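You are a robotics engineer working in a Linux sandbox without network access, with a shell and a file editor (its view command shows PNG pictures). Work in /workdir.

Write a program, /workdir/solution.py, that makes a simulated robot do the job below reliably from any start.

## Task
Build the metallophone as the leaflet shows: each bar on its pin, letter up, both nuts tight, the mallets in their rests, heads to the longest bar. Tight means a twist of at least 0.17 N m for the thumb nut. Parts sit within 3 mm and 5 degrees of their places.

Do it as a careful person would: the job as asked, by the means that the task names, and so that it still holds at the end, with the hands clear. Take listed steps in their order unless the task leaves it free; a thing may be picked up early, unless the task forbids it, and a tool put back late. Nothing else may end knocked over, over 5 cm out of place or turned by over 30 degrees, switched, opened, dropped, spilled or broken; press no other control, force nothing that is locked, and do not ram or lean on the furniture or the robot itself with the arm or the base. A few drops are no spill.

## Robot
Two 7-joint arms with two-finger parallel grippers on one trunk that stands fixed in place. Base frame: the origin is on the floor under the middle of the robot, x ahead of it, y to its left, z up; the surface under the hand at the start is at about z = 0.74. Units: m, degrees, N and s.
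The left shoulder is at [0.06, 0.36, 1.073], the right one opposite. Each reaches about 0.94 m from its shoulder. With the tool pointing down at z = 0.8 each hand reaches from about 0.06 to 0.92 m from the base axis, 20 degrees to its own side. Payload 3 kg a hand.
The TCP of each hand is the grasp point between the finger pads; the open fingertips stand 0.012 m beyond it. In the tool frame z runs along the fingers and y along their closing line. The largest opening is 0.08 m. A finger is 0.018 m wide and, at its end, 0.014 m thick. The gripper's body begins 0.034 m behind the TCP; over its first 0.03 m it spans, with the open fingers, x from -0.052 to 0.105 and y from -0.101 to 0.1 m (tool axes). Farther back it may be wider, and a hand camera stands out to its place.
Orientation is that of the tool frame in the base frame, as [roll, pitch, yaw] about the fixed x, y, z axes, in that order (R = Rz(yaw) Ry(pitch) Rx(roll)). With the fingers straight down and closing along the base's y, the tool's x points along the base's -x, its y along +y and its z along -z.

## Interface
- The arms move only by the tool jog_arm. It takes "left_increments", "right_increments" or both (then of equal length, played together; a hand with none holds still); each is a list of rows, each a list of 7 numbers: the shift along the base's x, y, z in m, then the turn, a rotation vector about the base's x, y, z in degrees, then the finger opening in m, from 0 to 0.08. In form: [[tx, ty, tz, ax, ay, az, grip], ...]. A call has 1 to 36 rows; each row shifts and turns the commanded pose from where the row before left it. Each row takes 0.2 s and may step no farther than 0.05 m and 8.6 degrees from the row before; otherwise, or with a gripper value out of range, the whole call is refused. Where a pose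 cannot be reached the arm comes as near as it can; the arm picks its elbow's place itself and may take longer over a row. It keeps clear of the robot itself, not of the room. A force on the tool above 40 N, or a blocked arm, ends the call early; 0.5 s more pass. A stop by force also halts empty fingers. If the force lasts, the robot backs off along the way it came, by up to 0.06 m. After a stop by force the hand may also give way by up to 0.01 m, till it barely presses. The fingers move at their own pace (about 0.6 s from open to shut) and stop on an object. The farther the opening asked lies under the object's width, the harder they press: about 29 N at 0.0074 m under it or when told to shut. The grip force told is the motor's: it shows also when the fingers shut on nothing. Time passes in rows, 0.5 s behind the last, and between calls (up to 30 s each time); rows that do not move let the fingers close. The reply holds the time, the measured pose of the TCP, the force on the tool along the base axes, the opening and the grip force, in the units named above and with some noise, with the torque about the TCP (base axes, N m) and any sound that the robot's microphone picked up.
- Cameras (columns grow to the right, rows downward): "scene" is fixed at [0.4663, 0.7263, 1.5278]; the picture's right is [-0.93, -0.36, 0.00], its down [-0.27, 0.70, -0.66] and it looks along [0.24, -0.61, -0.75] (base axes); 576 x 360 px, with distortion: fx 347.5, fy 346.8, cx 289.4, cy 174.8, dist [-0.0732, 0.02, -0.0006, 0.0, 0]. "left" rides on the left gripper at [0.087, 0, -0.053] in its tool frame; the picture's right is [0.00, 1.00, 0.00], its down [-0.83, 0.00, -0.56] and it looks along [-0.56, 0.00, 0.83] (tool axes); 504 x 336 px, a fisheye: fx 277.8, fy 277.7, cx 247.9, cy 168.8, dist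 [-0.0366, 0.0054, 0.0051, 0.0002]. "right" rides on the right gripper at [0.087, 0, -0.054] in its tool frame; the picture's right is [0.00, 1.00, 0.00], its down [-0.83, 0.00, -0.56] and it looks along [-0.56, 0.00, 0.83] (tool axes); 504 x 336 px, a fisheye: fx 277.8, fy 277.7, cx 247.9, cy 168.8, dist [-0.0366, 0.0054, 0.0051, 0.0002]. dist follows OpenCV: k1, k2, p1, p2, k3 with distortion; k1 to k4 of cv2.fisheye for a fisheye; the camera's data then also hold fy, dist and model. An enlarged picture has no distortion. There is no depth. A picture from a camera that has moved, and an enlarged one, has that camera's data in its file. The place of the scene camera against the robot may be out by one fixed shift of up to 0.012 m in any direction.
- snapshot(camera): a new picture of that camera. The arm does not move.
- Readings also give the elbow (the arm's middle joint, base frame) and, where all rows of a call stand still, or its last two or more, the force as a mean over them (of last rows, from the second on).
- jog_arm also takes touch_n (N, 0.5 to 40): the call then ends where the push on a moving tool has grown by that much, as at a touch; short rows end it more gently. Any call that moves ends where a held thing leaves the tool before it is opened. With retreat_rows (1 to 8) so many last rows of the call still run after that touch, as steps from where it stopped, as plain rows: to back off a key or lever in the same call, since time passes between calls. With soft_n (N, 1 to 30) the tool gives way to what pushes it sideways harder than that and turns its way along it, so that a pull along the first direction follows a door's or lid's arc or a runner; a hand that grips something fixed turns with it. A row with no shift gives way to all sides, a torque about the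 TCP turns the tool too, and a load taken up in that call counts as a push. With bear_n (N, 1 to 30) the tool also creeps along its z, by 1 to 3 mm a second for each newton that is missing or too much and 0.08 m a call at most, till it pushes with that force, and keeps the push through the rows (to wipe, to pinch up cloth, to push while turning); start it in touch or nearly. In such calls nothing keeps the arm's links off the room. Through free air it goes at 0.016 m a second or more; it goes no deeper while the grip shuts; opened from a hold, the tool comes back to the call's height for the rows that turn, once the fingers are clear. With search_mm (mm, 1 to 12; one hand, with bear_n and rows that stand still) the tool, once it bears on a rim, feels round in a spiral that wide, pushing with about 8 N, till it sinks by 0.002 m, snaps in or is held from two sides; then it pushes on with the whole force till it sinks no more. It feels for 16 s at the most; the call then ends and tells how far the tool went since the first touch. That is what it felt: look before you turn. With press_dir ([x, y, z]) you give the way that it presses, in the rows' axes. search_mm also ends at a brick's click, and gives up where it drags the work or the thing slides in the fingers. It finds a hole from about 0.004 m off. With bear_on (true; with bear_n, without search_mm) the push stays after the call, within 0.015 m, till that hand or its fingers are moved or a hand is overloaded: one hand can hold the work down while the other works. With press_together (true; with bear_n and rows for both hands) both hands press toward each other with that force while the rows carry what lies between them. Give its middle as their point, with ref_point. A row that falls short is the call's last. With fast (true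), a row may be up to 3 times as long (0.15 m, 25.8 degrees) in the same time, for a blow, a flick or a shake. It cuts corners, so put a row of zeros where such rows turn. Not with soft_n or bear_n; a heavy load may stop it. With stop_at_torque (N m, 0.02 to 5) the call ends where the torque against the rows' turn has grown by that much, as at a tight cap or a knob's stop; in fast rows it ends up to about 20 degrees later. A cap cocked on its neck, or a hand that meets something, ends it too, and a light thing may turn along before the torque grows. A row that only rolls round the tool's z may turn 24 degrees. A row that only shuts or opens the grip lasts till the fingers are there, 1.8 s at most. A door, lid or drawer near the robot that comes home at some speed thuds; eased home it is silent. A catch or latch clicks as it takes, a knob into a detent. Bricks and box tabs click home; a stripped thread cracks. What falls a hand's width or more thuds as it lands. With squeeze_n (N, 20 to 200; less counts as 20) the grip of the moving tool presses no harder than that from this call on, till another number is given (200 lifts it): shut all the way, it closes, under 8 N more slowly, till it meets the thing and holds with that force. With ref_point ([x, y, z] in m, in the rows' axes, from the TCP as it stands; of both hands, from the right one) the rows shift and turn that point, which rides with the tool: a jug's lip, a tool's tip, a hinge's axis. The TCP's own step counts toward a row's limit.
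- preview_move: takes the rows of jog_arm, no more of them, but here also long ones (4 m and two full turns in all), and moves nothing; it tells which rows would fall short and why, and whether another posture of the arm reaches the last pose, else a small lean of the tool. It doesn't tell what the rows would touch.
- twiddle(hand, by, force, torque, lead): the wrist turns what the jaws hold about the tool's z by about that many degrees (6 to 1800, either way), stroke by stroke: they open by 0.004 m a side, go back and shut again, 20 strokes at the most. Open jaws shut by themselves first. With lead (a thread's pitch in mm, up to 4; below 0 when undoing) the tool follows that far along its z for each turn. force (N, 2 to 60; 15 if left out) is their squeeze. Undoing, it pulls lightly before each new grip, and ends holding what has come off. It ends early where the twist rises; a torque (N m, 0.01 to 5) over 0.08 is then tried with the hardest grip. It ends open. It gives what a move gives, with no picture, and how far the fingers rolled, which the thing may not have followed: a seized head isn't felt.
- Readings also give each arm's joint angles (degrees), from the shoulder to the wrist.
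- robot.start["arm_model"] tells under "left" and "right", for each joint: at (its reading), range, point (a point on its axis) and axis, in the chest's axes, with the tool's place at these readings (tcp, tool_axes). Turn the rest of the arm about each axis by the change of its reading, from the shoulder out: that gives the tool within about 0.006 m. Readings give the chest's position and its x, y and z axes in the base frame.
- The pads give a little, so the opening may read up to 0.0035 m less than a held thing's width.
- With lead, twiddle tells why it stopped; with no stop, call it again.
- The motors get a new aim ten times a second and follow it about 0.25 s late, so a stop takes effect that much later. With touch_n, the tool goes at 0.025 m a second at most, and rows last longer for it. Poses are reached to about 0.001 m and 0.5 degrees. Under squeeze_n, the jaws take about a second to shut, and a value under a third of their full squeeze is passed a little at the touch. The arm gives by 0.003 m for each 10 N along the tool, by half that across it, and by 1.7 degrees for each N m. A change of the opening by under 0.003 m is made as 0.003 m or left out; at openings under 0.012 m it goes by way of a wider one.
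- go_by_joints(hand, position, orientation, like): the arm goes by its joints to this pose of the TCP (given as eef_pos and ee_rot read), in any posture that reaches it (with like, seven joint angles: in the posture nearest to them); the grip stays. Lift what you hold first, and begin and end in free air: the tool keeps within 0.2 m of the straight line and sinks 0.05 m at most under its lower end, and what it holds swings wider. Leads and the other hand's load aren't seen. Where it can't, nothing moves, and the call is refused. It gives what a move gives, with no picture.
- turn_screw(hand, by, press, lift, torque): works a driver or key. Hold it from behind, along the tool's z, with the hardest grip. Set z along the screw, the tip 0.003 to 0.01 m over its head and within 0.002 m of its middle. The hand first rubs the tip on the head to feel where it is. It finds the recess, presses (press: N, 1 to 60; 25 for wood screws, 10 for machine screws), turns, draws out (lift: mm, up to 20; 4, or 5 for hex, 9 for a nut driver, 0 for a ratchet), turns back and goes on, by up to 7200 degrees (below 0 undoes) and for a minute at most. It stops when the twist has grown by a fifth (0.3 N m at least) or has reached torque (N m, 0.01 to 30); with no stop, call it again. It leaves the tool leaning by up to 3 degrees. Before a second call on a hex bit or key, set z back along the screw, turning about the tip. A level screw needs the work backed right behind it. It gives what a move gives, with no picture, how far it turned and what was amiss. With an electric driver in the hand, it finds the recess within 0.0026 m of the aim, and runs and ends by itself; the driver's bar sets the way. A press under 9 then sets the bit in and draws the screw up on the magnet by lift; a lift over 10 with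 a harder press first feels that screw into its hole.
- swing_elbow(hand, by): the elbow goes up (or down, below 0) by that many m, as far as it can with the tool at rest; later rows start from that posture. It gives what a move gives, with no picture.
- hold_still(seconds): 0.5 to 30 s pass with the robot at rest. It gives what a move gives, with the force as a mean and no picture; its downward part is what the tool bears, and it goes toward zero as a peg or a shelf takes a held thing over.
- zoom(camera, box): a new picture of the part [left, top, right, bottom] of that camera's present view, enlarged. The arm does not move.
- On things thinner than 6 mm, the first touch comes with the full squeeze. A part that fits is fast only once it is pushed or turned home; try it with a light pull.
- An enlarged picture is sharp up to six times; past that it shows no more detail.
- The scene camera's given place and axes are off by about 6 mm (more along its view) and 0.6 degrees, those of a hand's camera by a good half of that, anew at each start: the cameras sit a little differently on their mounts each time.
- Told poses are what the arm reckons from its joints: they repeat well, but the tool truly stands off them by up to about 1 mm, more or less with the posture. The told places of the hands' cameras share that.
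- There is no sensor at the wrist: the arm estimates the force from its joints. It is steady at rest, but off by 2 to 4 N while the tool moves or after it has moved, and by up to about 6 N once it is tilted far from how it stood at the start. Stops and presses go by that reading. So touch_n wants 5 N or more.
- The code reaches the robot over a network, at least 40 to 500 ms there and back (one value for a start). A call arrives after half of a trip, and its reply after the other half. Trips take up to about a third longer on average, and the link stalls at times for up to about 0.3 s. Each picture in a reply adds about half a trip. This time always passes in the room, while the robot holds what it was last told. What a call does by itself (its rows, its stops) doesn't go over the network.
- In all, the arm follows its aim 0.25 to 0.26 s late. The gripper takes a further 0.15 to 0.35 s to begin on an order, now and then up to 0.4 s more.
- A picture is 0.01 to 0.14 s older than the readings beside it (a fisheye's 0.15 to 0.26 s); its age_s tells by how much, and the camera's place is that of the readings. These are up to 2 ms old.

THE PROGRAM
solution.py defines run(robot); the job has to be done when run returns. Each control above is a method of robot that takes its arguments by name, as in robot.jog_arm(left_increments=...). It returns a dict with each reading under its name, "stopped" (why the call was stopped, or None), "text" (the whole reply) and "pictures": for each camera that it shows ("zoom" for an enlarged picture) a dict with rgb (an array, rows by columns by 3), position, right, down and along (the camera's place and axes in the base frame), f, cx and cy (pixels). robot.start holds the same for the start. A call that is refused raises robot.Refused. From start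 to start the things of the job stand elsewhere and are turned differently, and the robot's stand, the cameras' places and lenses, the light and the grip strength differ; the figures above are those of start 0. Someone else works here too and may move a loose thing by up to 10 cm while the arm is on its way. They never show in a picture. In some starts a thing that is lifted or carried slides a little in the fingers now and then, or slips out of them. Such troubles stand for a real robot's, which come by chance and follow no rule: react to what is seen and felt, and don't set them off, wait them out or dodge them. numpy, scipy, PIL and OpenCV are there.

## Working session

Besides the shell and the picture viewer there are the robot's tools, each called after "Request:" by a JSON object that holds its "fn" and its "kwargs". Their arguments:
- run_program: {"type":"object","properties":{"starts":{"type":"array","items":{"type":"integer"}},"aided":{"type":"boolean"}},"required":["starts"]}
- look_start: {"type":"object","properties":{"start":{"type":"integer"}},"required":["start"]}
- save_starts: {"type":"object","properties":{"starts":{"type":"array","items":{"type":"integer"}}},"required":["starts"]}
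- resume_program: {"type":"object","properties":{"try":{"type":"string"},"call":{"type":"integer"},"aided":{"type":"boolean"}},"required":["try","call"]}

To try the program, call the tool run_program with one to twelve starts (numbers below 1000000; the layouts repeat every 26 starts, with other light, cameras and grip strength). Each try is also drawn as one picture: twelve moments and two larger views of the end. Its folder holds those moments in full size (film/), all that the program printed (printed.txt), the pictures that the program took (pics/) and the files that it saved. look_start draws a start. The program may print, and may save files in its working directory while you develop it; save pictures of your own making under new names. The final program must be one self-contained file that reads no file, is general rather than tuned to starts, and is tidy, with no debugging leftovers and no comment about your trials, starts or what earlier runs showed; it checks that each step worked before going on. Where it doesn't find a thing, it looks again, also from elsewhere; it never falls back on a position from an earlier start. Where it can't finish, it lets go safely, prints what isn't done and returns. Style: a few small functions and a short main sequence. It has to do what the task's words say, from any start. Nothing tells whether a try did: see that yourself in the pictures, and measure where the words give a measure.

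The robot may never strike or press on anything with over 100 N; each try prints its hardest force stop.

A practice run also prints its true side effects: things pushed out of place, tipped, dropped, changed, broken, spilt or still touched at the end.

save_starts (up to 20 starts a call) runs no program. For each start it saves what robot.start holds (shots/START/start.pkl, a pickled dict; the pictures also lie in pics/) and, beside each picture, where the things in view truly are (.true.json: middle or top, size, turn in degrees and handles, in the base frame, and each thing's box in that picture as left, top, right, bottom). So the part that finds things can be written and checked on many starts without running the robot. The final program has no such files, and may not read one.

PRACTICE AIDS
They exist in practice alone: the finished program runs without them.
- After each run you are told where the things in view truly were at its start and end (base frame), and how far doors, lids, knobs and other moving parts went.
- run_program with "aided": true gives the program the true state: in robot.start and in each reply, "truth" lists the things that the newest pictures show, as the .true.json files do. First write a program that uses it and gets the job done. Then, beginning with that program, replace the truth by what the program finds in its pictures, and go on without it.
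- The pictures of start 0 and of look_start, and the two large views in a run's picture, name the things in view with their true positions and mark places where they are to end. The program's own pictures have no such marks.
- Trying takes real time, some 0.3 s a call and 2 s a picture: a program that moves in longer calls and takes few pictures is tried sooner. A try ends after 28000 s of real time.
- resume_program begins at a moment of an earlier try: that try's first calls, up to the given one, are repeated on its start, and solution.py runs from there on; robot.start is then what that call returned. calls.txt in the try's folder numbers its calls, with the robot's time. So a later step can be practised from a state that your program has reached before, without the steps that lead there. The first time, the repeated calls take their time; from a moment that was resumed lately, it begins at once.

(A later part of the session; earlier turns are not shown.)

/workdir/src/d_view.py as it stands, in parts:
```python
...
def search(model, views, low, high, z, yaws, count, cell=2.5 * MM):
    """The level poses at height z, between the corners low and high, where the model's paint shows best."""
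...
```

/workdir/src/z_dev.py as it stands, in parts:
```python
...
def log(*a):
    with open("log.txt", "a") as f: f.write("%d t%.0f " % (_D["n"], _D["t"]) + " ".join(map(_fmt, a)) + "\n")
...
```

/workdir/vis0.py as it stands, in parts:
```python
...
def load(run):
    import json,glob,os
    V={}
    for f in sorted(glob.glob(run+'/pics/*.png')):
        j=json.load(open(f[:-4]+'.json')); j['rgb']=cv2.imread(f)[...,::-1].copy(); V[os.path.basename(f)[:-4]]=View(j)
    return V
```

```bash
cd /workdir && awk '/===== teal/{f=1} f' runs/025_start13/log.txt | cut -c1-170 | head -52; echo; awk '/===== thumb/{f=1} f' runs/025_start5/log.txt | grep -v "fit#\|held" | cut -c1-190 | head -40
```

```text
272 t522 ===== teal bar
272 t522 CHECKPOINT 272
272 t522 choose teal bar 15 left [0.0 0.0 12.2|0.0 -12.0 0.0] [718.9 -39.9 788.0|0.0 -0.0 0.1]
277 t540   fit#68 teal bar 0.86 [857.8 284.4 752.8|0.3 -0.1 -0.3] d (1.9 0.6 -2.8 -0.1 -0.1 -0.1) err (-0.2 -0.6 -1.2) tilt 0
282 t546   fit#69 teal bar 0.81 [857.6 284.4 752.4|0.2 -0.2 -0.1] d (-0.1 -0 -0.4 -0.1 -0.1 0.2) err (-0.4 -0.6 -1.6) tilt 0
285 t552 gripped 0.024 [-2.8 -0.1 -11.6|0.0 11.8 0.2] (0.3 0 -0.3 0.2 -0 -0.2) (0.1 0.6 0.2)
288 t559 TEXT jog_arm left hand out of reach, approached as far as the arm can: row 12 (row 12: joint 1 at its end (1 is at the shoulder); short by 0.009 m and 0.0 degree
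289 t560 TEXT jog_arm left hand out of reach, approached as far as the arm can: row 1 (row 1: joint 1 at its end (1 is at the shoulder); short by 0.015 m and 0.0 degrees)
291 t560   fit#70 teal bar 0.86 [736.8 2.7 853.0|-0.2 -0.4 0.6] d (-0.5 0 -0.2 -0 -0.2 0.1) err (-0.3 -0.3 -2) tilt 0
291 t560 held [-3.4 0.0 -11.8|0.0 11.8 0.1]
291 t560   fit#71 frame 0.61 [681.3 -21.3 739.9|0.0 0.0 -90.1] d (0.4 0.6 -0.1 0 -0 -0.1) err (0.3 -0.3 0.4) tilt 0
291 t560   fit#72 pin rail 0.69 [752.7 -21.8 773.8|-0.8 0.0 -90.1] d (0.1 -0.4 -0 0 -0 -0.1) err (-0 -0.8 0.3) tilt 0
291 t560 align 47.31 (16.66 43.54 64.92 -0.24 -1.29 0.67)
292 t563 TEXT jog_arm left hand out of reach, approached as far as the arm can: row 1 (row 1: joint 1 at its end (1 is at the shoulder); short by 0.023 m and 1.0 degrees)
294 t563   fit#73 teal bar 0.9 [735.8 2.7 851.5|-0.2 -0.2 0.6] d (-0.1 -0.1 -0.4 0 0.2 0) err (-0.2 -0.3 -2.5) tilt 0
294 t563 held [-3.5 -0.1 -12.1|0.0 12.0 0.2]
294 t563   fit#74 frame 0.58 [681.5 -21.1 739.8|0.0 0.0 -90.1] d (-0.2 0.2 -0.1 0 -0 0) err (0.5 -0.1 0.3) tilt 0
294 t563   fit#75 pin rail 0.65 [752.9 -21.7 773.7|-0.8 0.0 -90.1] d (0 -0 -0 0 -0 -0) err (0.2 -0.7 0.2) tilt 0
294 t563 align 46.75 (15.52 43.33 63.55 -0.24 -1.06 0.75)
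296 t568 TEXT jog_arm left hand out of reach, approached as far as the arm can: row 1 (row 1: joint 1 at its end (1 is at the shoulder); short by 0.014 m and 0.0 degrees)
298 t568   fit#76 teal bar 0.81 [735.8 2.5 856.2|-0.2 -0.2 0.6] d (-0.1 0 -0 -0 -0 -0) err (-0.2 -0.5 -1.8) tilt 0
298 t568 held [-3.6 -0.1 -12.1|0.0 12.0 0.2]
298 t568   fit#77 frame 0.6 [681.3 -21.2 739.7|0.0 0.0 -90.1] d (0.2 -0.2 -0.1 0 -0 -0) err (0.3 -0.3 0.2) tilt 0
298 t568   fit#78 pin rail 0.71 [752.9 -21.8 773.6|-0.8 0.0 -90.2] d (-0 0.2 -0 0 -0 -0) err (0.2 -0.8 0.1) tilt 0
298 t568 align 46.75 (15.45 43.32 68.32 -0.25 -1.08 0.78)
300 t572 TEXT jog_arm left hand out of reach, approached as far as the arm can: row 1 (row 1: joint 1 at its end (1 is at the shoulder); short by 0.015 m and 0.0 degrees)
302 t572   fit#79 teal bar 0.79 [735.0 1.9 860.7|-0.2 -0.2 0.6] d (-0.1 -0.1 0.2 0 0 -0) err (-0 -0.1 -2.3) tilt 0
302 t572 held [-3.7 -0.2 -11.9|0.0 12.0 0.1]
302 t572   fit#80 frame 0.62 [681.2 -21.2 739.7|0.0 0.0 -90.1] d (-0 -0.1 -0 0 -0 0) err (0.2 -0.2 0.2) tilt 0
302 t572   fit#81 pin rail 0.76 [752.8 -21.8 773.6|-0.8 0.0 -90.1] d (0.1 0 -0 0 -0 -0) err (0.1 -0.8 0.1) tilt 0
302 t572 align 45.88 (14.67 42.69 72.85 -0.24 -1.03 0.74)
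304 t577 TEXT jog_arm left hand out of reach, approached as far as the arm can: row 1 (row 1: joint 1 at its end (1 is at the shoulder); short by 0.016 m and 0.0 degrees)
306 t577   fit#82 teal bar 0.82 [734.9 1.7 864.6|-0.2 -0.0 0.6] d (-0 0.1 -0.2 -0 0.2 0) err (-0.1 -0.3 -2.4) tilt 0
306 t577 held [-3.8 -0.1 -12.1|0.0 12.2 0.2]
306 t577   fit#83 frame 0.62 [681.2 -21.3 739.6|0.0 0.0 -90.1] d (0 0 -0 0 0 -0) err (0.2 -0.3 0.1) tilt 0
306 t577   fit#84 pin rail 0.71 [752.9 -21.9 773.6|-0.8 0.0 -90.2] d (-0 0.1 -0 0 -0 -0) err (0.1 -0.9 0.1) tilt 0
306 t577 align 45.79 (14.51 42.6 76.78 -0.25 -0.86 0.79)
308 t581 TEXT jog_arm left hand out of reach, approached as far as the arm can: row 1 (row 1: joint 1 at its end (1 is at the shoulder); short by 0.016 m and 0.0 degrees)
309 t584 TEXT jog_arm left hand out of reach, approached as far as the arm can: row 12 (row 12: joint 1 at its end (1 is at the shoulder); short by 0.003 m and 0.0 degree
311 t584   fit#85 teal bar 0.83 [734.0 1.0 850.9|-0.3 0.3 1.5] d (0.1 -0.1 0.4 0 0.3 -0.1) err (0.1 0.1 -2.1) tilt 0
311 t584 held [-3.6 -0.3 -11.6|0.0 12.4 0.1]
311 t584 lowered 7.5 (13.82 41.91 63.02 -0.35 -0.5 1.7) (-1.1 -0.4 -0.9)
312 t587 TEXT jog_arm left hand out of reach, approached as far as the arm can: row 2 (row 2: joint 1 at its end (1 is at the shoulder); short by 0.005 m and 0.0 degrees)
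314 t587   fit#86 teal bar 0.96 [734.1 1.0 852.7|-0.3 0.5 1.6] d (0.2 0.3 -0.1 -0 0.1 0) err (-0.8 0 -1.3) tilt 0
314 t587 held [-3.4 -0.0 -11.8|0.0 12.6 0.1]
314 t587   fit#87 frame 0.61 [681.4 -21.3 739.6|0.0 0.0 -90.1] d (0.1 0.2 -0 0 -0 0) err (0.4 -0.3 0.1) tilt 0
314 t587   fit#88 pin rail 0.72 [752.9 -22.0 773.5|-0.8 0.0 -90.2] d (0.1 -0.2 -0 0 -0 -0) err (0.2 -1 0) tilt 0
314 t587 align 45.46 (13.84 41.96 64.82 -0.37 -0.38 1.74)
315 t590 TEXT jog_arm left hand out of reach, approached as far as the arm can: row 1 (row 1: joint 1 at its end (1 is at the shoulder); short by 0.021 m and 0.0 degrees)
317 t590   fit#89 teal bar 0.95 [734.1 1.1 850.8|-0.3 0.4 1.6] d (-0.2 0.1 0.2 -0 -0.1 -0) err (-0.9 0.2 -1.2) tilt 0
317 t590 held [-3.5 0.1 -11.6|-0.0 12.5 0.1]
317 t590   fit#90 frame 0.62 [681.3 -21.2 739.6|0.0 0.0 -90.1] d (-0.1 -0.2 -0.1 0 -0 -0) err (0.3 -0.2 0.1) tilt 0

519 t807 ===== thumb nut
519 t807 CHECKPOINT 519
519 t807 choose thumb nut 1 left [0.0 0.0 13.5|0.0 0.0 90.0] [752.1 248.4 817.0|0.0 -0.1 -0.4]
530 t824 STOP jog_arm stopped in row 8 (left hand): the force on the tool changed by as much as was asked; the c
530 t824 blocked (4.5 -0.1 5.8 0.1 0.8 0.3) (0.9 3.2 3.5)
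532 t826 gripped 0.0238 [-0.1 0.6 -20.1|-0.2 -0.2 -89.8] (0 -0.6 6.6 0.2 -0.2 -0.2) (0.5 2.4 -0.3)
537 t832 stud 0.99 (-0.6 0.08 -0) [752.4 248.4 817.0|0.1 0.0 -90.1]
537 t832 align 0.98 (0.46 -0.87 36.15 0.07 0.23 -0.27)
540 t835 stud 1.0 (-0.33 0.01 -0) [752.1 247.7 816.7|0.1 0.0 -90.2]
540 t835 align 0.66 (-0.28 0.6 22.65 0.21 -0.38 0.3)
541 t840 STOP jog_arm stopped in row 9 (left hand): the force on the tool changed by as much as was asked; the c
543 t840 lowered 5.8 (-0.03 1.7 11.92 -2.68 0.59 -0) (-0.2 2 0.9)
546 t842 stud 1.0 (-0.15 0.06 -0) [752.2 247.8 816.6|0.1 0.0 -90.1]
546 t842 align 0.6 (0.09 -0.59 35.15 -2.83 1.11 -0.07)
549 t845 stud 0.86 (-0.03 0.45 -0) [752.4 247.9 816.5|0.1 0.0 -90.1]
549 t845 align 0.3 (-0.09 0.28 22.69 -0.06 0.19 -0.16)
552 t850 lowered 5.8 (-0.24 -0.07 5.89 -0.04 0.16 -0.26) (0.9 2.4 2.1)
553 t910 TEXT twiddle fingers rolled: 900.0 / strokes: 7
558 t915 offset thumb nut (0.05 0.02 2.76 -0.17 -0.56 0.29)
562 t985 TEXT twiddle fingers rolled: 1080.0 / strokes: 7
564 t1016 STOP twiddle the twist at the wrist rose to the torque asked for
564 t1016 TEXT twiddle fingers rolled: 194.0 / strokes: 4
586 t1034 twists [0.02 -0.07 -0.12 -0.13 -0.1 -0.09 -0.04 0.07 -0.17 -0.21 -0.04 -0.18 -0.23 -0.24 0.19 0.24 0.23 0.11 0.08 0.09] 0.0235
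591 t1038 offset thumb nut (-1 0.04 0.35 -1.04 -0.29 0.29)
595 t1062 STOP twiddle the twist at the wrist rose to the torque asked for
595 t1062 TEXT twiddle fingers rolled: 96.0 / strokes: 3
617 t1084 twists [-0.02 0.15 0.16 0.15 0.14 0.03 0.13 0.03 -0.19 -0.05 0.05 -0.04 -0.27 -0.15 -0.18 0.02 0.04 0.24 0.15 0.1] 0.0232
622 t1088 offset thumb nut (-1.2 0.02 0.48 -1.38 -0.03 0.29)
626 t1121 STOP twiddle the twist at the wrist rose to the torque asked for
626 t1121 TEXT twiddle fingers rolled: 122.0 / strokes: 4
648 t1142 twists [0.1 0.09 0.11 0.11 0.02 -0.15 0.04 -0.06 -0.15 0.07 -0.1 -0.11 -0.07 -0.11 -0.06 -0.21 -0.22 -0.05 0.11 0.09] 0.0229
653 t1147 offset thumb nut (-1.46 -0.3 0.81 -1.44 0.39 0.28)
657 t1171 STOP twiddle the twist at the wrist rose to the torque asked for
657 t1171 TEXT twiddle fingers rolled: 138.0 / strokes: 3
679 t1191 twists [-0.01 0.06 0.11 -0.08 -0.09 -0.06 0.03 -0.07 -0.05 -0.05 -0.07 -0.19 -0.2 -0.29 -0.23 -0.06 -0.16 -0.11 0.04 0.11] 0.0229
684 t1195 offset thumb nut (-1.84 0.08 1.8 -1.47 0.63 0.28)
688 t1217 STOP twiddle the twist at the wrist rose to the torque asked for
688 t1217 TEXT twiddle fingers rolled: 48.0 / strokes: 2
710 t1235 twists [0.08 -0.06 -0.21 -0.03 0.06 0.21 0.21 0.05 -0.06 -0.16 -0.09 -0.05 -0.02 0.08 -0.19 -0.17 -0.18 -0.1 0.03 0.06] 0.0229
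715 t1239 offset thumb nut (-1.58 -0.09 1.5 -1.5 0.7 0.28)
```

```bash
cd /workdir && awk '/===== blue/{f=1} f' runs/025_start5/log.txt | cut -c1-170 | head -26; echo; awk '/===== mallet/{f=1} f' runs/025_start17/log.txt | grep -v "fit#" | cut -c1-190 | head -60; python3 - <<'EOF'
import pickle
s=pickle.load(open('shots/0/start.pkl','rb'))
for side in ('left','right'):
    m=s['arm_model'][side]
    print(side, m if not isinstance(m,dict) else {k:v for k,v in m.items()})
EOF
```

```text
291 t495 ===== blue bar
291 t495 CHECKPOINT 291
291 t495 choose blue bar 14 left [0.0 0.0 12.2|0.0 -12.0 0.0] [720.7 22.1 787.8|0.0 -0.1 -0.1]
292 t498 TEXT jog_arm left hand out of reach, approached as far as the arm can: row 3 (row 3: joint 1 at its end (1 is at the shoulder); short by 0.011 m and 1.0 degrees)
293 t499 TEXT jog_arm left hand out of reach, approached as far as the arm can: row 1 (row 1: joint 1 at its end (1 is at the shoulder); short by 0.016 m and 1.0 degrees)
295 t499   fit#75 blue bar 0.92 [672.1 -169.4 751.7|-0.3 0.1 -0.0] d (0.8 -1.6 -1.3 0.1 -0.6 0.5) err (0.2 -2.4 -2.3) tilt 0
297 t502 TEXT jog_arm left hand out of reach, approached as far as the arm can: row 1 (row 1: joint 1 at its end (1 is at the shoulder); short by 0.023 m and 1.0 degrees)
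298 t503 TEXT jog_arm left hand out of reach, approached as far as the arm can: row 1 (row 1: joint 1 at its end (1 is at the shoulder); short by 0.017 m and 0.0 degrees)
300 t503   fit#76 blue bar 0.68 [674.2 -166.6 754.5|0.1 -1.3 1.4] d (2 2.7 2.8 0.4 -1.4 1.4) err (2.1 0.4 0.5) tilt 0
302 t506 TEXT jog_arm left hand out of reach, approached as far as the arm can: row 2 (row 2: joint 1 at its end (1 is at the shoulder); short by 0.004 m and 0.0 degrees)
302 t506 blocked (63.2 169 122.8 -0.2 9 -1.2) (0.4 1.4 1.6)
302 t506 MISHAP blue bar the fingers met something
303 t507 TEXT jog_arm left hand out of reach, approached as far as the arm can: row 5 (row 5: joint 1 at its end (1 is at the shoulder); short by 0.007 m and 0.0 degrees)
305 t510 TEXT jog_arm left hand out of reach, approached as far as the arm can: row 1 (row 1: joint 1 at its end (1 is at the shoulder); short by 0.005 m and 3.0 degrees)
307 t510 recognise blue bar 1.1 [673.1 -167.7 750.9|-1.0 -0.3 0.2] err (1 -0.7 -3.1) tilt 0
307 t510 choose blue bar 31 left [-12.0 0.0 12.2|0.0 -12.0 0.0] [720.7 22.1 787.8|0.0 -0.1 -0.1]
308 t512 TEXT jog_arm left hand out of reach, approached as far as the arm can: row 1 (row 1: joint 1 at its end (1 is at the shoulder); short by 0.009 m and 3.0 degrees)
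309 t513 TEXT jog_arm left hand out of reach, approached as far as the arm can: row 1 (row 1: joint 1 at its end (1 is at the shoulder); short by 0.018 m and 1.0 degrees)
311 t513   fit#77 blue bar 0.74 [671.7 -170.0 751.6|-0.1 0.3 -0.2] d (-1.4 -2.2 0.7 0.9 0.6 -0.4) err (-0.3 -2.9 -2.4) tilt 0
313 t515 TEXT jog_arm left hand out of reach, approached as far as the arm can: row 1 (row 1: joint 1 at its end (1 is at the shoulder); short by 0.018 m and 1.0 degrees)
314 t516 TEXT jog_arm left hand out of reach, approached as far as the arm can: row 1 (row 1: joint 1 at its end (1 is at the shoulder); short by 0.017 m and 0.0 degrees)
316 t516   fit#78 blue bar 0.62 [671.6 -170.7 748.8|-1.6 1.2 -0.9] d (-0 -0.7 -2.9 -1.5 0.9 -0.7) err (-0.3 -3.6 -5.2) tilt 0
318 t519 TEXT jog_arm left hand out of reach, approached as far as the arm can: row 2 (row 2: joint 1 at its end (1 is at the shoulder); short by 0.003 m and 0.0 degrees)
318 t519 blocked (80.1 174.2 163.4 0.1 8 1.7) (1.1 1.4 0.2)
318 t519 MISHAP blue bar the fingers met something
319 t520 TEXT jog_arm left hand out of reach, approached as far as the arm can: row 3 (row 3: joint 1 at its end (1 is at the shoulder); short by 0.006 m and 0.0 degrees)

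629 t1428 ===== mallet
629 t1428 CHECKPOINT 629
629 t1428 choose mallet 59 left [-10.0 0.0 8.5|0.0 0.0 0.0] [612.2 179.0 767.6|-0.1 -0.1 91.1]
644 t1457 gripped 0.0069 [9.9 0.3 -8.6|-0.0 0.4 -0.1] (0.1 -0.3 0.1 0 0 0.1) (0.4 1 0.7)
650 t1467 held [9.9 -0.5 -9.7|-0.0 -0.1 0.4]
650 t1467 align 2.85 (-0.86 2.01 27.18 -0.05 -0.35 0.45)
653 t1470 held [9.9 -0.4 -9.5|-0.0 -0.1 0.6]
653 t1470 align 0.22 (-0.1 -0.11 14.59 -0.35 0.12 0.1)
656 t1475 held [9.9 -0.6 -9.9|-0.0 -0.1 0.6]
656 t1475 lowered 0.0 (0.4 -0.18 -0.23 -0.25 0.02 0.09) (0.3 0.6 -0.2)
665 t1485 offset mallet (0.2 -0.63 -0.9 -0.01 -0.31 -0.28)
665 t1485 ===== mallet
665 t1485 CHECKPOINT 665
665 t1485 choose mallet 57 right [-10.0 0.0 8.5|0.0 0.0 180.0] [584.9 180.5 767.6|-0.1 -0.1 91.0]
681 t1514 gripped 0.0071 [-10.0 0.2 -8.8|0.1 0.0 -179.7] (0 -0.3 0.2 0.1 0.2 -0.3) (0 0.2 0)
687 t1524 held [-10.0 -0.4 -8.4|-0.0 -0.0 -180.0]
687 t1524 align 1.31 (1.25 -0.16 28.05 -0.04 -0.03 0.39)
690 t1527 held [-10.0 -0.6 -8.3|-0.0 0.0 180.0]
690 t1527 align 0.6 (-0.22 -0.39 14.47 -0.05 0.07 -0.11)
693 t1532 held [-10.0 -0.2 -8.4|-0.0 0.0 180.0]
693 t1532 lowered 0.0 (0.16 -0.53 -0.28 -0.05 0.07 -0.12) (0 -0.4 0.6)
702 t1542 offset mallet (-3.91 -0.33 0.7 0 0.22 0.19)
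702 t1542 choose mallet 2 right [-10.0 0.0 2.0|0.0 0.0 180.0] [584.7 179.2 767.4|-0.1 -0.1 90.2]
717 t1564 gripped 0.0069 [-10.1 -0.2 -2.2|-0.2 1.1 -179.8] (0.1 0.1 0.2 -0.1 0 -0.2) (-0.9 0.3 1.2)
721 t1567 held [-10.1 -0.2 -2.1|-0.0 -0.0 -179.9]
721 t1567 align 0.4 (-0.27 0.14 28.26 0.16 0.05 0.07)
724 t1570 held [-10.1 -0.3 -2.0|-0.0 0.0 -180.0]
724 t1570 align 3.58 (-0.12 3.5 13.97 0.16 0.06 -0.07)
728 t1575 held [-10.1 -0.3 -2.0|-0.0 0.0 180.0]
728 t1575 align 0.38 (-0.2 0.22 13.25 -0.24 -0.04 -0.09)
729 t1580 STOP jog_arm stopped in row 7 (right hand): the force on the tool changed by as much as was asked; the 
731 t1580 held [-10.1 -0.1 -2.1|-0.0 -0.0 -179.9]
731 t1580 lowered 0.0 (1.2 1.12 3.41 -0.34 -0.04 0.08) (-0.1 0.3 0.7)
734 t1583 held [-10.1 -0.2 -2.1|-0.0 -0.0 -180.0]
734 t1583 align 1.6 (0.14 -0.88 26.1 -0.34 -0.04 -0.5)
737 t1587 held [-10.1 -0.5 -1.9|-0.0 0.0 180.0]
737 t1587 align 1.07 (-0.25 0.48 14.19 0.16 0.16 0.37)
741 t1591 held [-10.1 -0.2 -2.0|-0.0 -0.0 -180.0]
741 t1591 align 0.25 (0.11 0.11 14.12 0.16 0.16 -0.12)
742 t1596 STOP jog_arm stopped in row 8 (right hand): the force on the tool changed by as much as was asked; the 
744 t1596 held [-10.1 -0.0 -2.2|-0.0 -0.0 -180.0]
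744 t1596 lowered 0.0 (0.72 0.5 4.01 -0.04 -0.14 -0.02) (-1.6 0.2 0.1)
747 t1599 held [-10.1 -0.4 -1.9|-0.0 0.0 179.9]
747 t1599 align 2.07 (0.16 -0.95 26.48 -0.04 -0.13 -0.77)
750 t1603 held [-10.1 -0.2 -2.0|-0.0 0.0 180.0]
750 t1603 align 1.02 (-0.19 0.21 13.84 0.06 -0.04 0.53)
754 t1608 held [-10.1 -0.1 -2.1|-0.0 0.0 180.0]
754 t1608 align 0.49 (0.12 -0.3 14.06 -0.04 -0.04 0.21)
757 t1612 held [-10.1 -0.5 -1.9|-0.0 0.0 179.9]
757 t1612 lowered 0.0 (1.12 1.23 3.48 -0.04 -0.04 0.16) (-4.4 -0.2 7)
760 t1616 held [-10.1 -0.2 -2.1|-0.0 -0.0 -179.9]
760 t1616 align 0.62 (-0.58 0.04 25.39 0.06 0.05 -0.03)
763 t1619 held [-10.1 -0.2 -2.1|-0.0 -0.0 -180.0]
763 t1619 align 0.07 (-0.06 0.01 13.7 0.06 0.06 -0)
764 t1624 STOP jog_arm stopped in row 6 (right hand): the force on the tool changed by as much as was asked; the 
766 t1624 held [-10.1 -0.1 -2.1|-0.0 -0.0 -179.9]
766 t1624 lowered 0.0 (0.44 0.32 4.55 0.06 -0.05 0.34) (-2.2 -0.5 0)
767 t1627 MISHAP mallet it won't go onto its seat
778 t1644 recognise mallet 1.06 [585.9 179.2 759.3|0.0 -1.9 90.2] err (-0.1 1.2 -8.7) tilt 9
778 t1644 choose mallet 52 left [-10.0 0.0 8.5|0.0 0.0 0.0] [588.3 179.6 767.4|-0.1 -0.1 90.2]
left {'at': [16.7, -0.65, 6.61, 123.32, 0.22, 57.41, 23.25], 'range': [[-164.0, 164.0], [-99.0, 99.0], [-164.0, 164.0], [6.0, 174.0], [-164.0, 164.0], [-33.0, 179.0], [-209.0, 119.0]], 'point': [[0.06, 0.36, 0.0], [0.06, 0.36, 0.0], [0.0566, 0.361, 0.316], [0.1323, 0.3284, 0.3169], [0.4701, 0.183, 0.1791], [0.4701, 0.183, 0.1791], [0.5508, 0.1482, 0.072]], 'axis': [[0.0, 0.0, -1.0], [0.2874, 0.9578, 0.0], [0.0109, -0.0033, -0.9999], [0.3958, 0.9184, 0.0013], [-0.7733, 0.3325, 0.5398], [0.3938, 0.9192, -0.002], [0.002, 0.0013, 1.0]], 'slides': [False, False, False, False, False, False, False], 'tcp': [0.5506, 0.1481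, -0.028], 'tool_axes': [[-1.0, -0.001, 0.002], [-0.001, 1.0, -0.0013], [-0.002, -0.0013, -1.0]]}
right {'at': [9.57, -4.43, 5.13, 125.64, 0.43, 58.76, 14.32], 'range': [[-164.0, 164.0], [-99.0, 99.0], [-164.0, 164.0], [6.0, 174.0], [-164.0, 164.0], [-33.0, 179.0], [-209.0, 119.0]], 'point': [[0.06, -0.36, 0.0], [0.06, -0.36, 0.0], [0.0359, -0.3641, 0.3151], [0.1155, -0.3432, 0.3214], [0.4747, -0.2499, 0.1929], [0.4747, -0.2499, 0.1929], [0.56, -0.228, 0.0859]], 'axis': [[0.0, 0.0, 1.0], [-0.1663, 0.9861, 0.0], [-0.0762, -0.0129, 0.997], [-0.2535, 0.9673, -0.0069], [0.8281, 0.2133, -0.5183], [-0.2497, 0.9683, -0.0004], [0.0004, -0.0003, -1.0]], 'slides': [False, False, False, False, False, False, False], 'tcp': [0.56, -0.228, -0.0141], 'tool_axes': [[-1.0, -0.0024, -0.0004], [-0.0024, 1.0, -0.0003], [0.0004, -0.0003, -1.0]]}
```

```bash
cd /workdir && awk '/===== mallet/{f++} f>1' runs/025_start17/log.txt | grep "fit#" | cut -c1-190 | head -22; tail -22 runs/025_start17/log.txt | cut -c1-190
```

```text
673 t1502   fit#179 mallet 0.86 [774.6 -224.4 755.5|0.0 0.0 -0.4] d (0.7 1.3 0.1 0 -0 0.1) err (1.6 -1.4 -2.5) tilt 9
678 t1508   fit#180 mallet 0.86 [774.4 -224.3 755.4|0.0 -0.2 -0.4] d (-0.1 0 -0.1 0 -0.2 -0) err (1.4 -1.3 -2.6) tilt 9
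687 t1524   fit#181 mallet 0.78 [584.7 180.7 795.6|-0.1 -0.1 90.7] d (0 0.4 0.4 0 -0 0) err (-0.3 1.7 -2.4) tilt 9
687 t1524   fit#182 frame 0.51 [679.6 180.1 739.6|0.1 0.1 -89.7] d (2 -0.3 -0 0 0 -0.6) err (-0.4 -1 0.1) tilt 0
690 t1527   fit#183 mallet 0.78 [584.7 179.0 782.0|-0.1 0.0 90.3] d (0 0.2 0.1 -0 0 -0) err (-1.3 1 -2) tilt 9
690 t1527   fit#184 frame 0.54 [679.4 179.9 739.6|0.1 0.1 -89.6] d (0.1 -0.3 0 0 -0 0.1) err (-0.7 -1.1 0.1) tilt 0
693 t1532   fit#185 mallet 0.68 [584.9 179.4 767.3|-0.1 0.0 90.3] d (-0 -0.4 -0.1 0 0 -0) err (-0.1 1.4 -2.7) tilt 9
702 t1542   fit#186 frame 0.48 [679.7 179.6 739.5|0.1 0.1 -89.8] d (0.3 0.3 -0.1 0 -0 -0.1) err (-0.3 -1.4 0) tilt 0
702 t1542   fit#187 mallet 0.79 [585.0 175.3 768.1|-0.1 0.2 90.4] d (-4 -0.6 0.6 -0 0.2 0.1) err (0 -2.7 0.1) tilt 9
709 t1551   fit#188 mallet 0.77 [585.1 178.5 767.7|-0.1 1.1 90.4] d (3.2 -0.1 -0.4 0 1 -0.1) err (0.1 0.5 -0.3) tilt 9
714 t1557   fit#189 mallet 0.93 [585.1 178.2 767.9|-0.1 1.1 90.4] d (-0.3 0 0.2 -0 -0 0) err (0.1 0.2 -0.1) tilt 9
721 t1567   fit#190 mallet 0.93 [584.6 179.1 795.7|0.1 -0.0 90.3] d (-0 0.2 0.1 0 -0 0.1) err (-0.4 0.1 -0.3) tilt 10
721 t1567   fit#191 frame 0.49 [679.8 179.8 739.5|0.1 0.1 -89.8] d (-0.2 0.1 -0 -0 -0 -0) err (-0.3 -1.2 0) tilt 0
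724 t1570   fit#192 mallet 0.91 [584.7 179.4 781.4|0.1 0.0 90.2] d (0 0.1 0.1 -0 0 -0.1) err (-0.3 0.4 0.4) tilt 10
724 t1570   fit#193 frame 0.57 [683.2 180.1 739.5|0.1 0.1 -89.7] d (-0.2 3.4 0 0 0 0) err (3.2 -1 0) tilt 0
728 t1575   fit#194 mallet 0.94 [587.9 179.4 780.7|-0.3 -0.1 90.2] d (-0 -0 -0 -0 0 -0) err (-0.1 0.4 -0.3) tilt 9
728 t1575   fit#195 frame 0.46 [683.1 180.1 739.6|0.1 0.1 -89.7] d (-0.1 -0 0 -0 -0 0) err (3.1 -0.9 0.1) tilt 0
731 t1580   fit#196 mallet 0.97 [587.0 180.8 770.9|-0.4 -0.1 90.4] d (0 -0.2 -0.1 -0 -0 0.1) err (-0 -0.2 -0.1) tilt 8
734 t1583   fit#197 mallet 0.91 [588.6 179.5 793.5|-0.4 -0.1 90.2] d (0 0.1 0.1 0 0 -0) err (-0.4 0.5 -0.5) tilt 8
734 t1583   fit#198 frame 0.47 [682.8 180.7 739.5|0.1 0.1 -89.3] d (-0.5 -0.4 -0 0 0 0.5) err (2.7 -0.4 0) tilt 0
737 t1587   fit#199 mallet 0.9 [587.4 179.3 781.6|0.1 0.1 90.7] d (0 0.3 0.2 0 0 -0.1) err (-0.6 0.3 -0.4) tilt 9
737 t1587   fit#200 frame 0.48 [682.9 180.1 739.5|0.1 0.1 -89.7] d (0.5 0.1 -0 0 0 -0.4) err (2.9 -0.9 0) tilt 0
786 t1664   fit#216 mallet 0.67 [585.9 178.7 770.3|0.0 0.1 90.7] d (-0.1 -0 11.1 0 2 0.6) err (-0.1 0.7 2.3) tilt 9
791 t1670   fit#217 mallet 0.67 [585.9 178.7 770.3|0.0 0.1 90.7] d (0 -0 -0 0 0 0) err (-0.1 0.7 2.3) tilt 9
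794 t1677 gripped 0.0069 [10.4 -0.0 -8.8|0.0 0.3 0.1] (-0.4 0.1 0.3 -0 -0.2 -0.1) (1.1 1.6 0.3)
798 t1680   fit#218 mallet 0.89 [588.8 180.0 794.0|-0.0 -0.3 91.0] d (0 -0.6 -1.4 -0 -0.1 0.4) err (-0.2 1 1) tilt 6
798 t1680 held [10.4 -0.6 -10.2|-0.0 -0.1 0.4]
798 t1680   fit#219 frame 0.55 [680.0 181.8 739.5|0.1 0.1 -89.1] d (-1.9 -3.3 0 0 -0 0.7) err (-0 0.8 0) tilt 0
798 t1680 align 3.91 (-0.36 -3.84 26.54 0.06 -0.24 0.09)
801 t1683   fit#220 mallet 0.87 [584.8 180.3 781.4|-0.2 0.2 91.1] d (0 -0 -0.1 0 -0 0.1) err (-0.2 0.3 0.4) tilt 6
801 t1683 held [10.4 -0.7 -10.4|-0.0 -0.1 0.5]
801 t1683   fit#221 frame 0.55 [680.0 181.8 739.6|0.1 0.1 -89.1] d (0 0 0 -0 -0 -0) err (-0 0.7 0.1) tilt 0
801 t1683 align 0.49 (0.04 0.2 13.91 -0.14 0.24 0.19)
802 t1688 STOP jog_arm stopped in row 8 (left hand): the force on the tool changed by as much as was asked; the c
804 t1688   fit#222 mallet 0.96 [585.4 180.7 770.0|-0.2 0.2 91.1] d (0 0.2 0.4 -0 0 -0) err (0.4 0.7 2) tilt 9
804 t1688 held [10.4 -0.5 -10.0|-0.0 -0.1 0.5]
804 t1688 lowered 0.0 (0.41 -0.42 2.5 -0.14 0.24 0.18) (1.2 0.8 1.1)
813 t1698   fit#223 frame 0.46 [679.8 182.7 739.4|0.1 0.1 -89.0] d (-0.9 -0.2 -0.2 0 0 0.1) err (-0.3 1.6 -0.1) tilt 0
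813 t1698   fit#224 mallet 0.7 [585.2 179.7 766.3|-0.1 -0.3 90.8] d (-0.6 -0.2 -1.2 -0 -0.3 -0.1) err (0.2 -0.3 -1.7) tilt 9
813 t1698 offset mallet (-1.26 -0.42 -1 -0.01 -0.26 -0.25)
819 t1706   fit#225 frame 0.48 [679.8 182.3 739.3|0.1 0.1 -89.1] d (0.4 0 -0.1 0 0 -0.1) err (-0.2 1.3 -0.2) tilt 0
819 t1706   fit#226 mallet 0.72 [615.4 180.6 765.6|-0.1 -0.1 90.8] d (-0.9 0 -0.7 -0 0.2 0.2) err (0.4 -0.4 -2.4) tilt 9
819 t1706 offset mallet (-0.65 -0.61 -1.64 -0.02 -0.06 -0.11)
820 t1714 END real 1034
```

```bash
cd /workdir && cat > stats.py <<'EOF'
import re,sys,glob,numpy as np,collections
for d in sorted(sum((glob.glob(f'runs/{r}_*') for r in sys.argv[1:]),[])):
    side=None; H=collections.defaultdict(list); E=collections.defaultdict(list); print('##',d)
    for l in open(d+'/log.txt'):
        if ' calibrate ' in l: print('  ',l.split(' calibrate ')[1].split(']')[0]+']')
        m=re.search(r'choose .* (left|right) \[',l)
        if m: side=m[1]
        m=re.search(r' held \[(\S+) (\S+) (\S+)\|(\S+) (\S+) (\S+)\]',l)
        if m: H[side].append((float(m[2]),(float(m[6])+15)%30-15))
        m=re.search(r'fit#\d+ (.*?) (\d\.\d+) .*err \((\S+) (\S+) (\S+)\)',l)
        if m and 'bar' in m[1] and float(m[2])>.5: E[side].append([float(m[i]) for i in (3,4,5)])
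    for s in H: print('  ',s,'held y/yaw',np.median(H[s],0).round(2),np.std(H[s],0).round(2),'bar err',np.median(E[s],0).round(1) if E[s] else '',np.std(E[s],0).round(1) if E[s] else '')
EOF
python3 stats.py 025 018
```

```text
## runs/018_start19
   left (1.47 -0.73 -2.72 -0.03 0.29 -0.03) [0.95 0.78 0.91 0.91 0.79 0.9 0.96 0.81]
   right (-1.61 -1.77 -4.6 -0.26 -0.21 -0.07) [0.65 0.96 0.88 0.95 0.81 0.95 0.99 0.95]
   left held y/yaw [0. 0.] [0.27 0.16] bar err [-0.2 -0.4 -1. ] [2.5 0.9 7.9]
   right held y/yaw [ 0.55 -0.2 ] [0.16 0.28] bar err [-0.   0.7  0.2] [0.5 0.3 0.5]
## runs/025_start0
   left (1.12 4.95 -9.62 0.32 0.21 -0.17) [0.91 0.83 0.9 0.94 0.9 0.77 0.77 1.0]
   right (-0.62 -0.11 1.75 -0.44 -0.06 0.2) [0.94 0.74 1.0 1.0 0.88 0.74 0.95 0.97]
   left held y/yaw [-0.8  0.1] [0.2  0.25] bar err [ 0.4 -0.9  1.2] [0.5 0.4 0.9]
   right held y/yaw [-0.5  -0.05] [0.51 0.16] bar err [-0.6  0.2 -0.2] [0.6 0.3 0.9]
## runs/025_start13
   left (0.45 -4.4 -1.78 -0.44 0.12 0.08) [0.77 0.74 0.71 0.67 0.88 0.74 0.89 0.7]
   right (-2.3 0.71 -9.46 0.07 -0.03 -0.26) [0.74 0.98 0.89 1.0 0.83 0.93 1.0 1.0]
   left held y/yaw [0. 0.] [0.21 0.11] bar err [-0.3 -0.3 -1.6] [0.5 0.3 1.1]
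   right held y/yaw [-0.6  0. ] [0.31 0.08] bar err [-0.4 -0.1  0.4] [0.4 0.4 0.3]
## runs/025_start17
   left (3.54 1.77 2.67 0.14 0.1 -0.22) [0.88 0.91 0.9 0.97 0.76 0.96 0.91 0.98]
   right (-1.21 -2.31 -6 0.14 -0.07 -0.18) [0.83 0.94 0.94 0.99 0.8 0.93 0.91 1.0]
   left held y/yaw [0.1 0.3] [0.46 0.15] bar err [-0.4  0.  -0.3] [0.5 0.3 0.4]
   right held y/yaw [-0.25  0.  ] [0.23 0.18] bar err [-0.1  0.   0.6] [0.5 0.5 1.1]
## runs/025_start5
   left (2.86 0.71 5.33 0.04 0.23 0.12) [0.69 0.82 0.93 0.87 0.8 0.89 0.67 0.94]
   right (-1.07 2.01 -5.9 -0.07 -0.03 0.3) [0.86 0.98 0.87 1.0 0.88 0.97 1.0 0.9]
   left held y/yaw [-0.6  0. ] [0.2  0.16] bar err [ 0.1 -0.6 -0.7] [0.5 0.9 1.1]
   right held y/yaw [ 0.4  -0.15] [0.42 0.25] bar err [-0.4  0.4 -0.3] [0.4 0.4 0.4]
```

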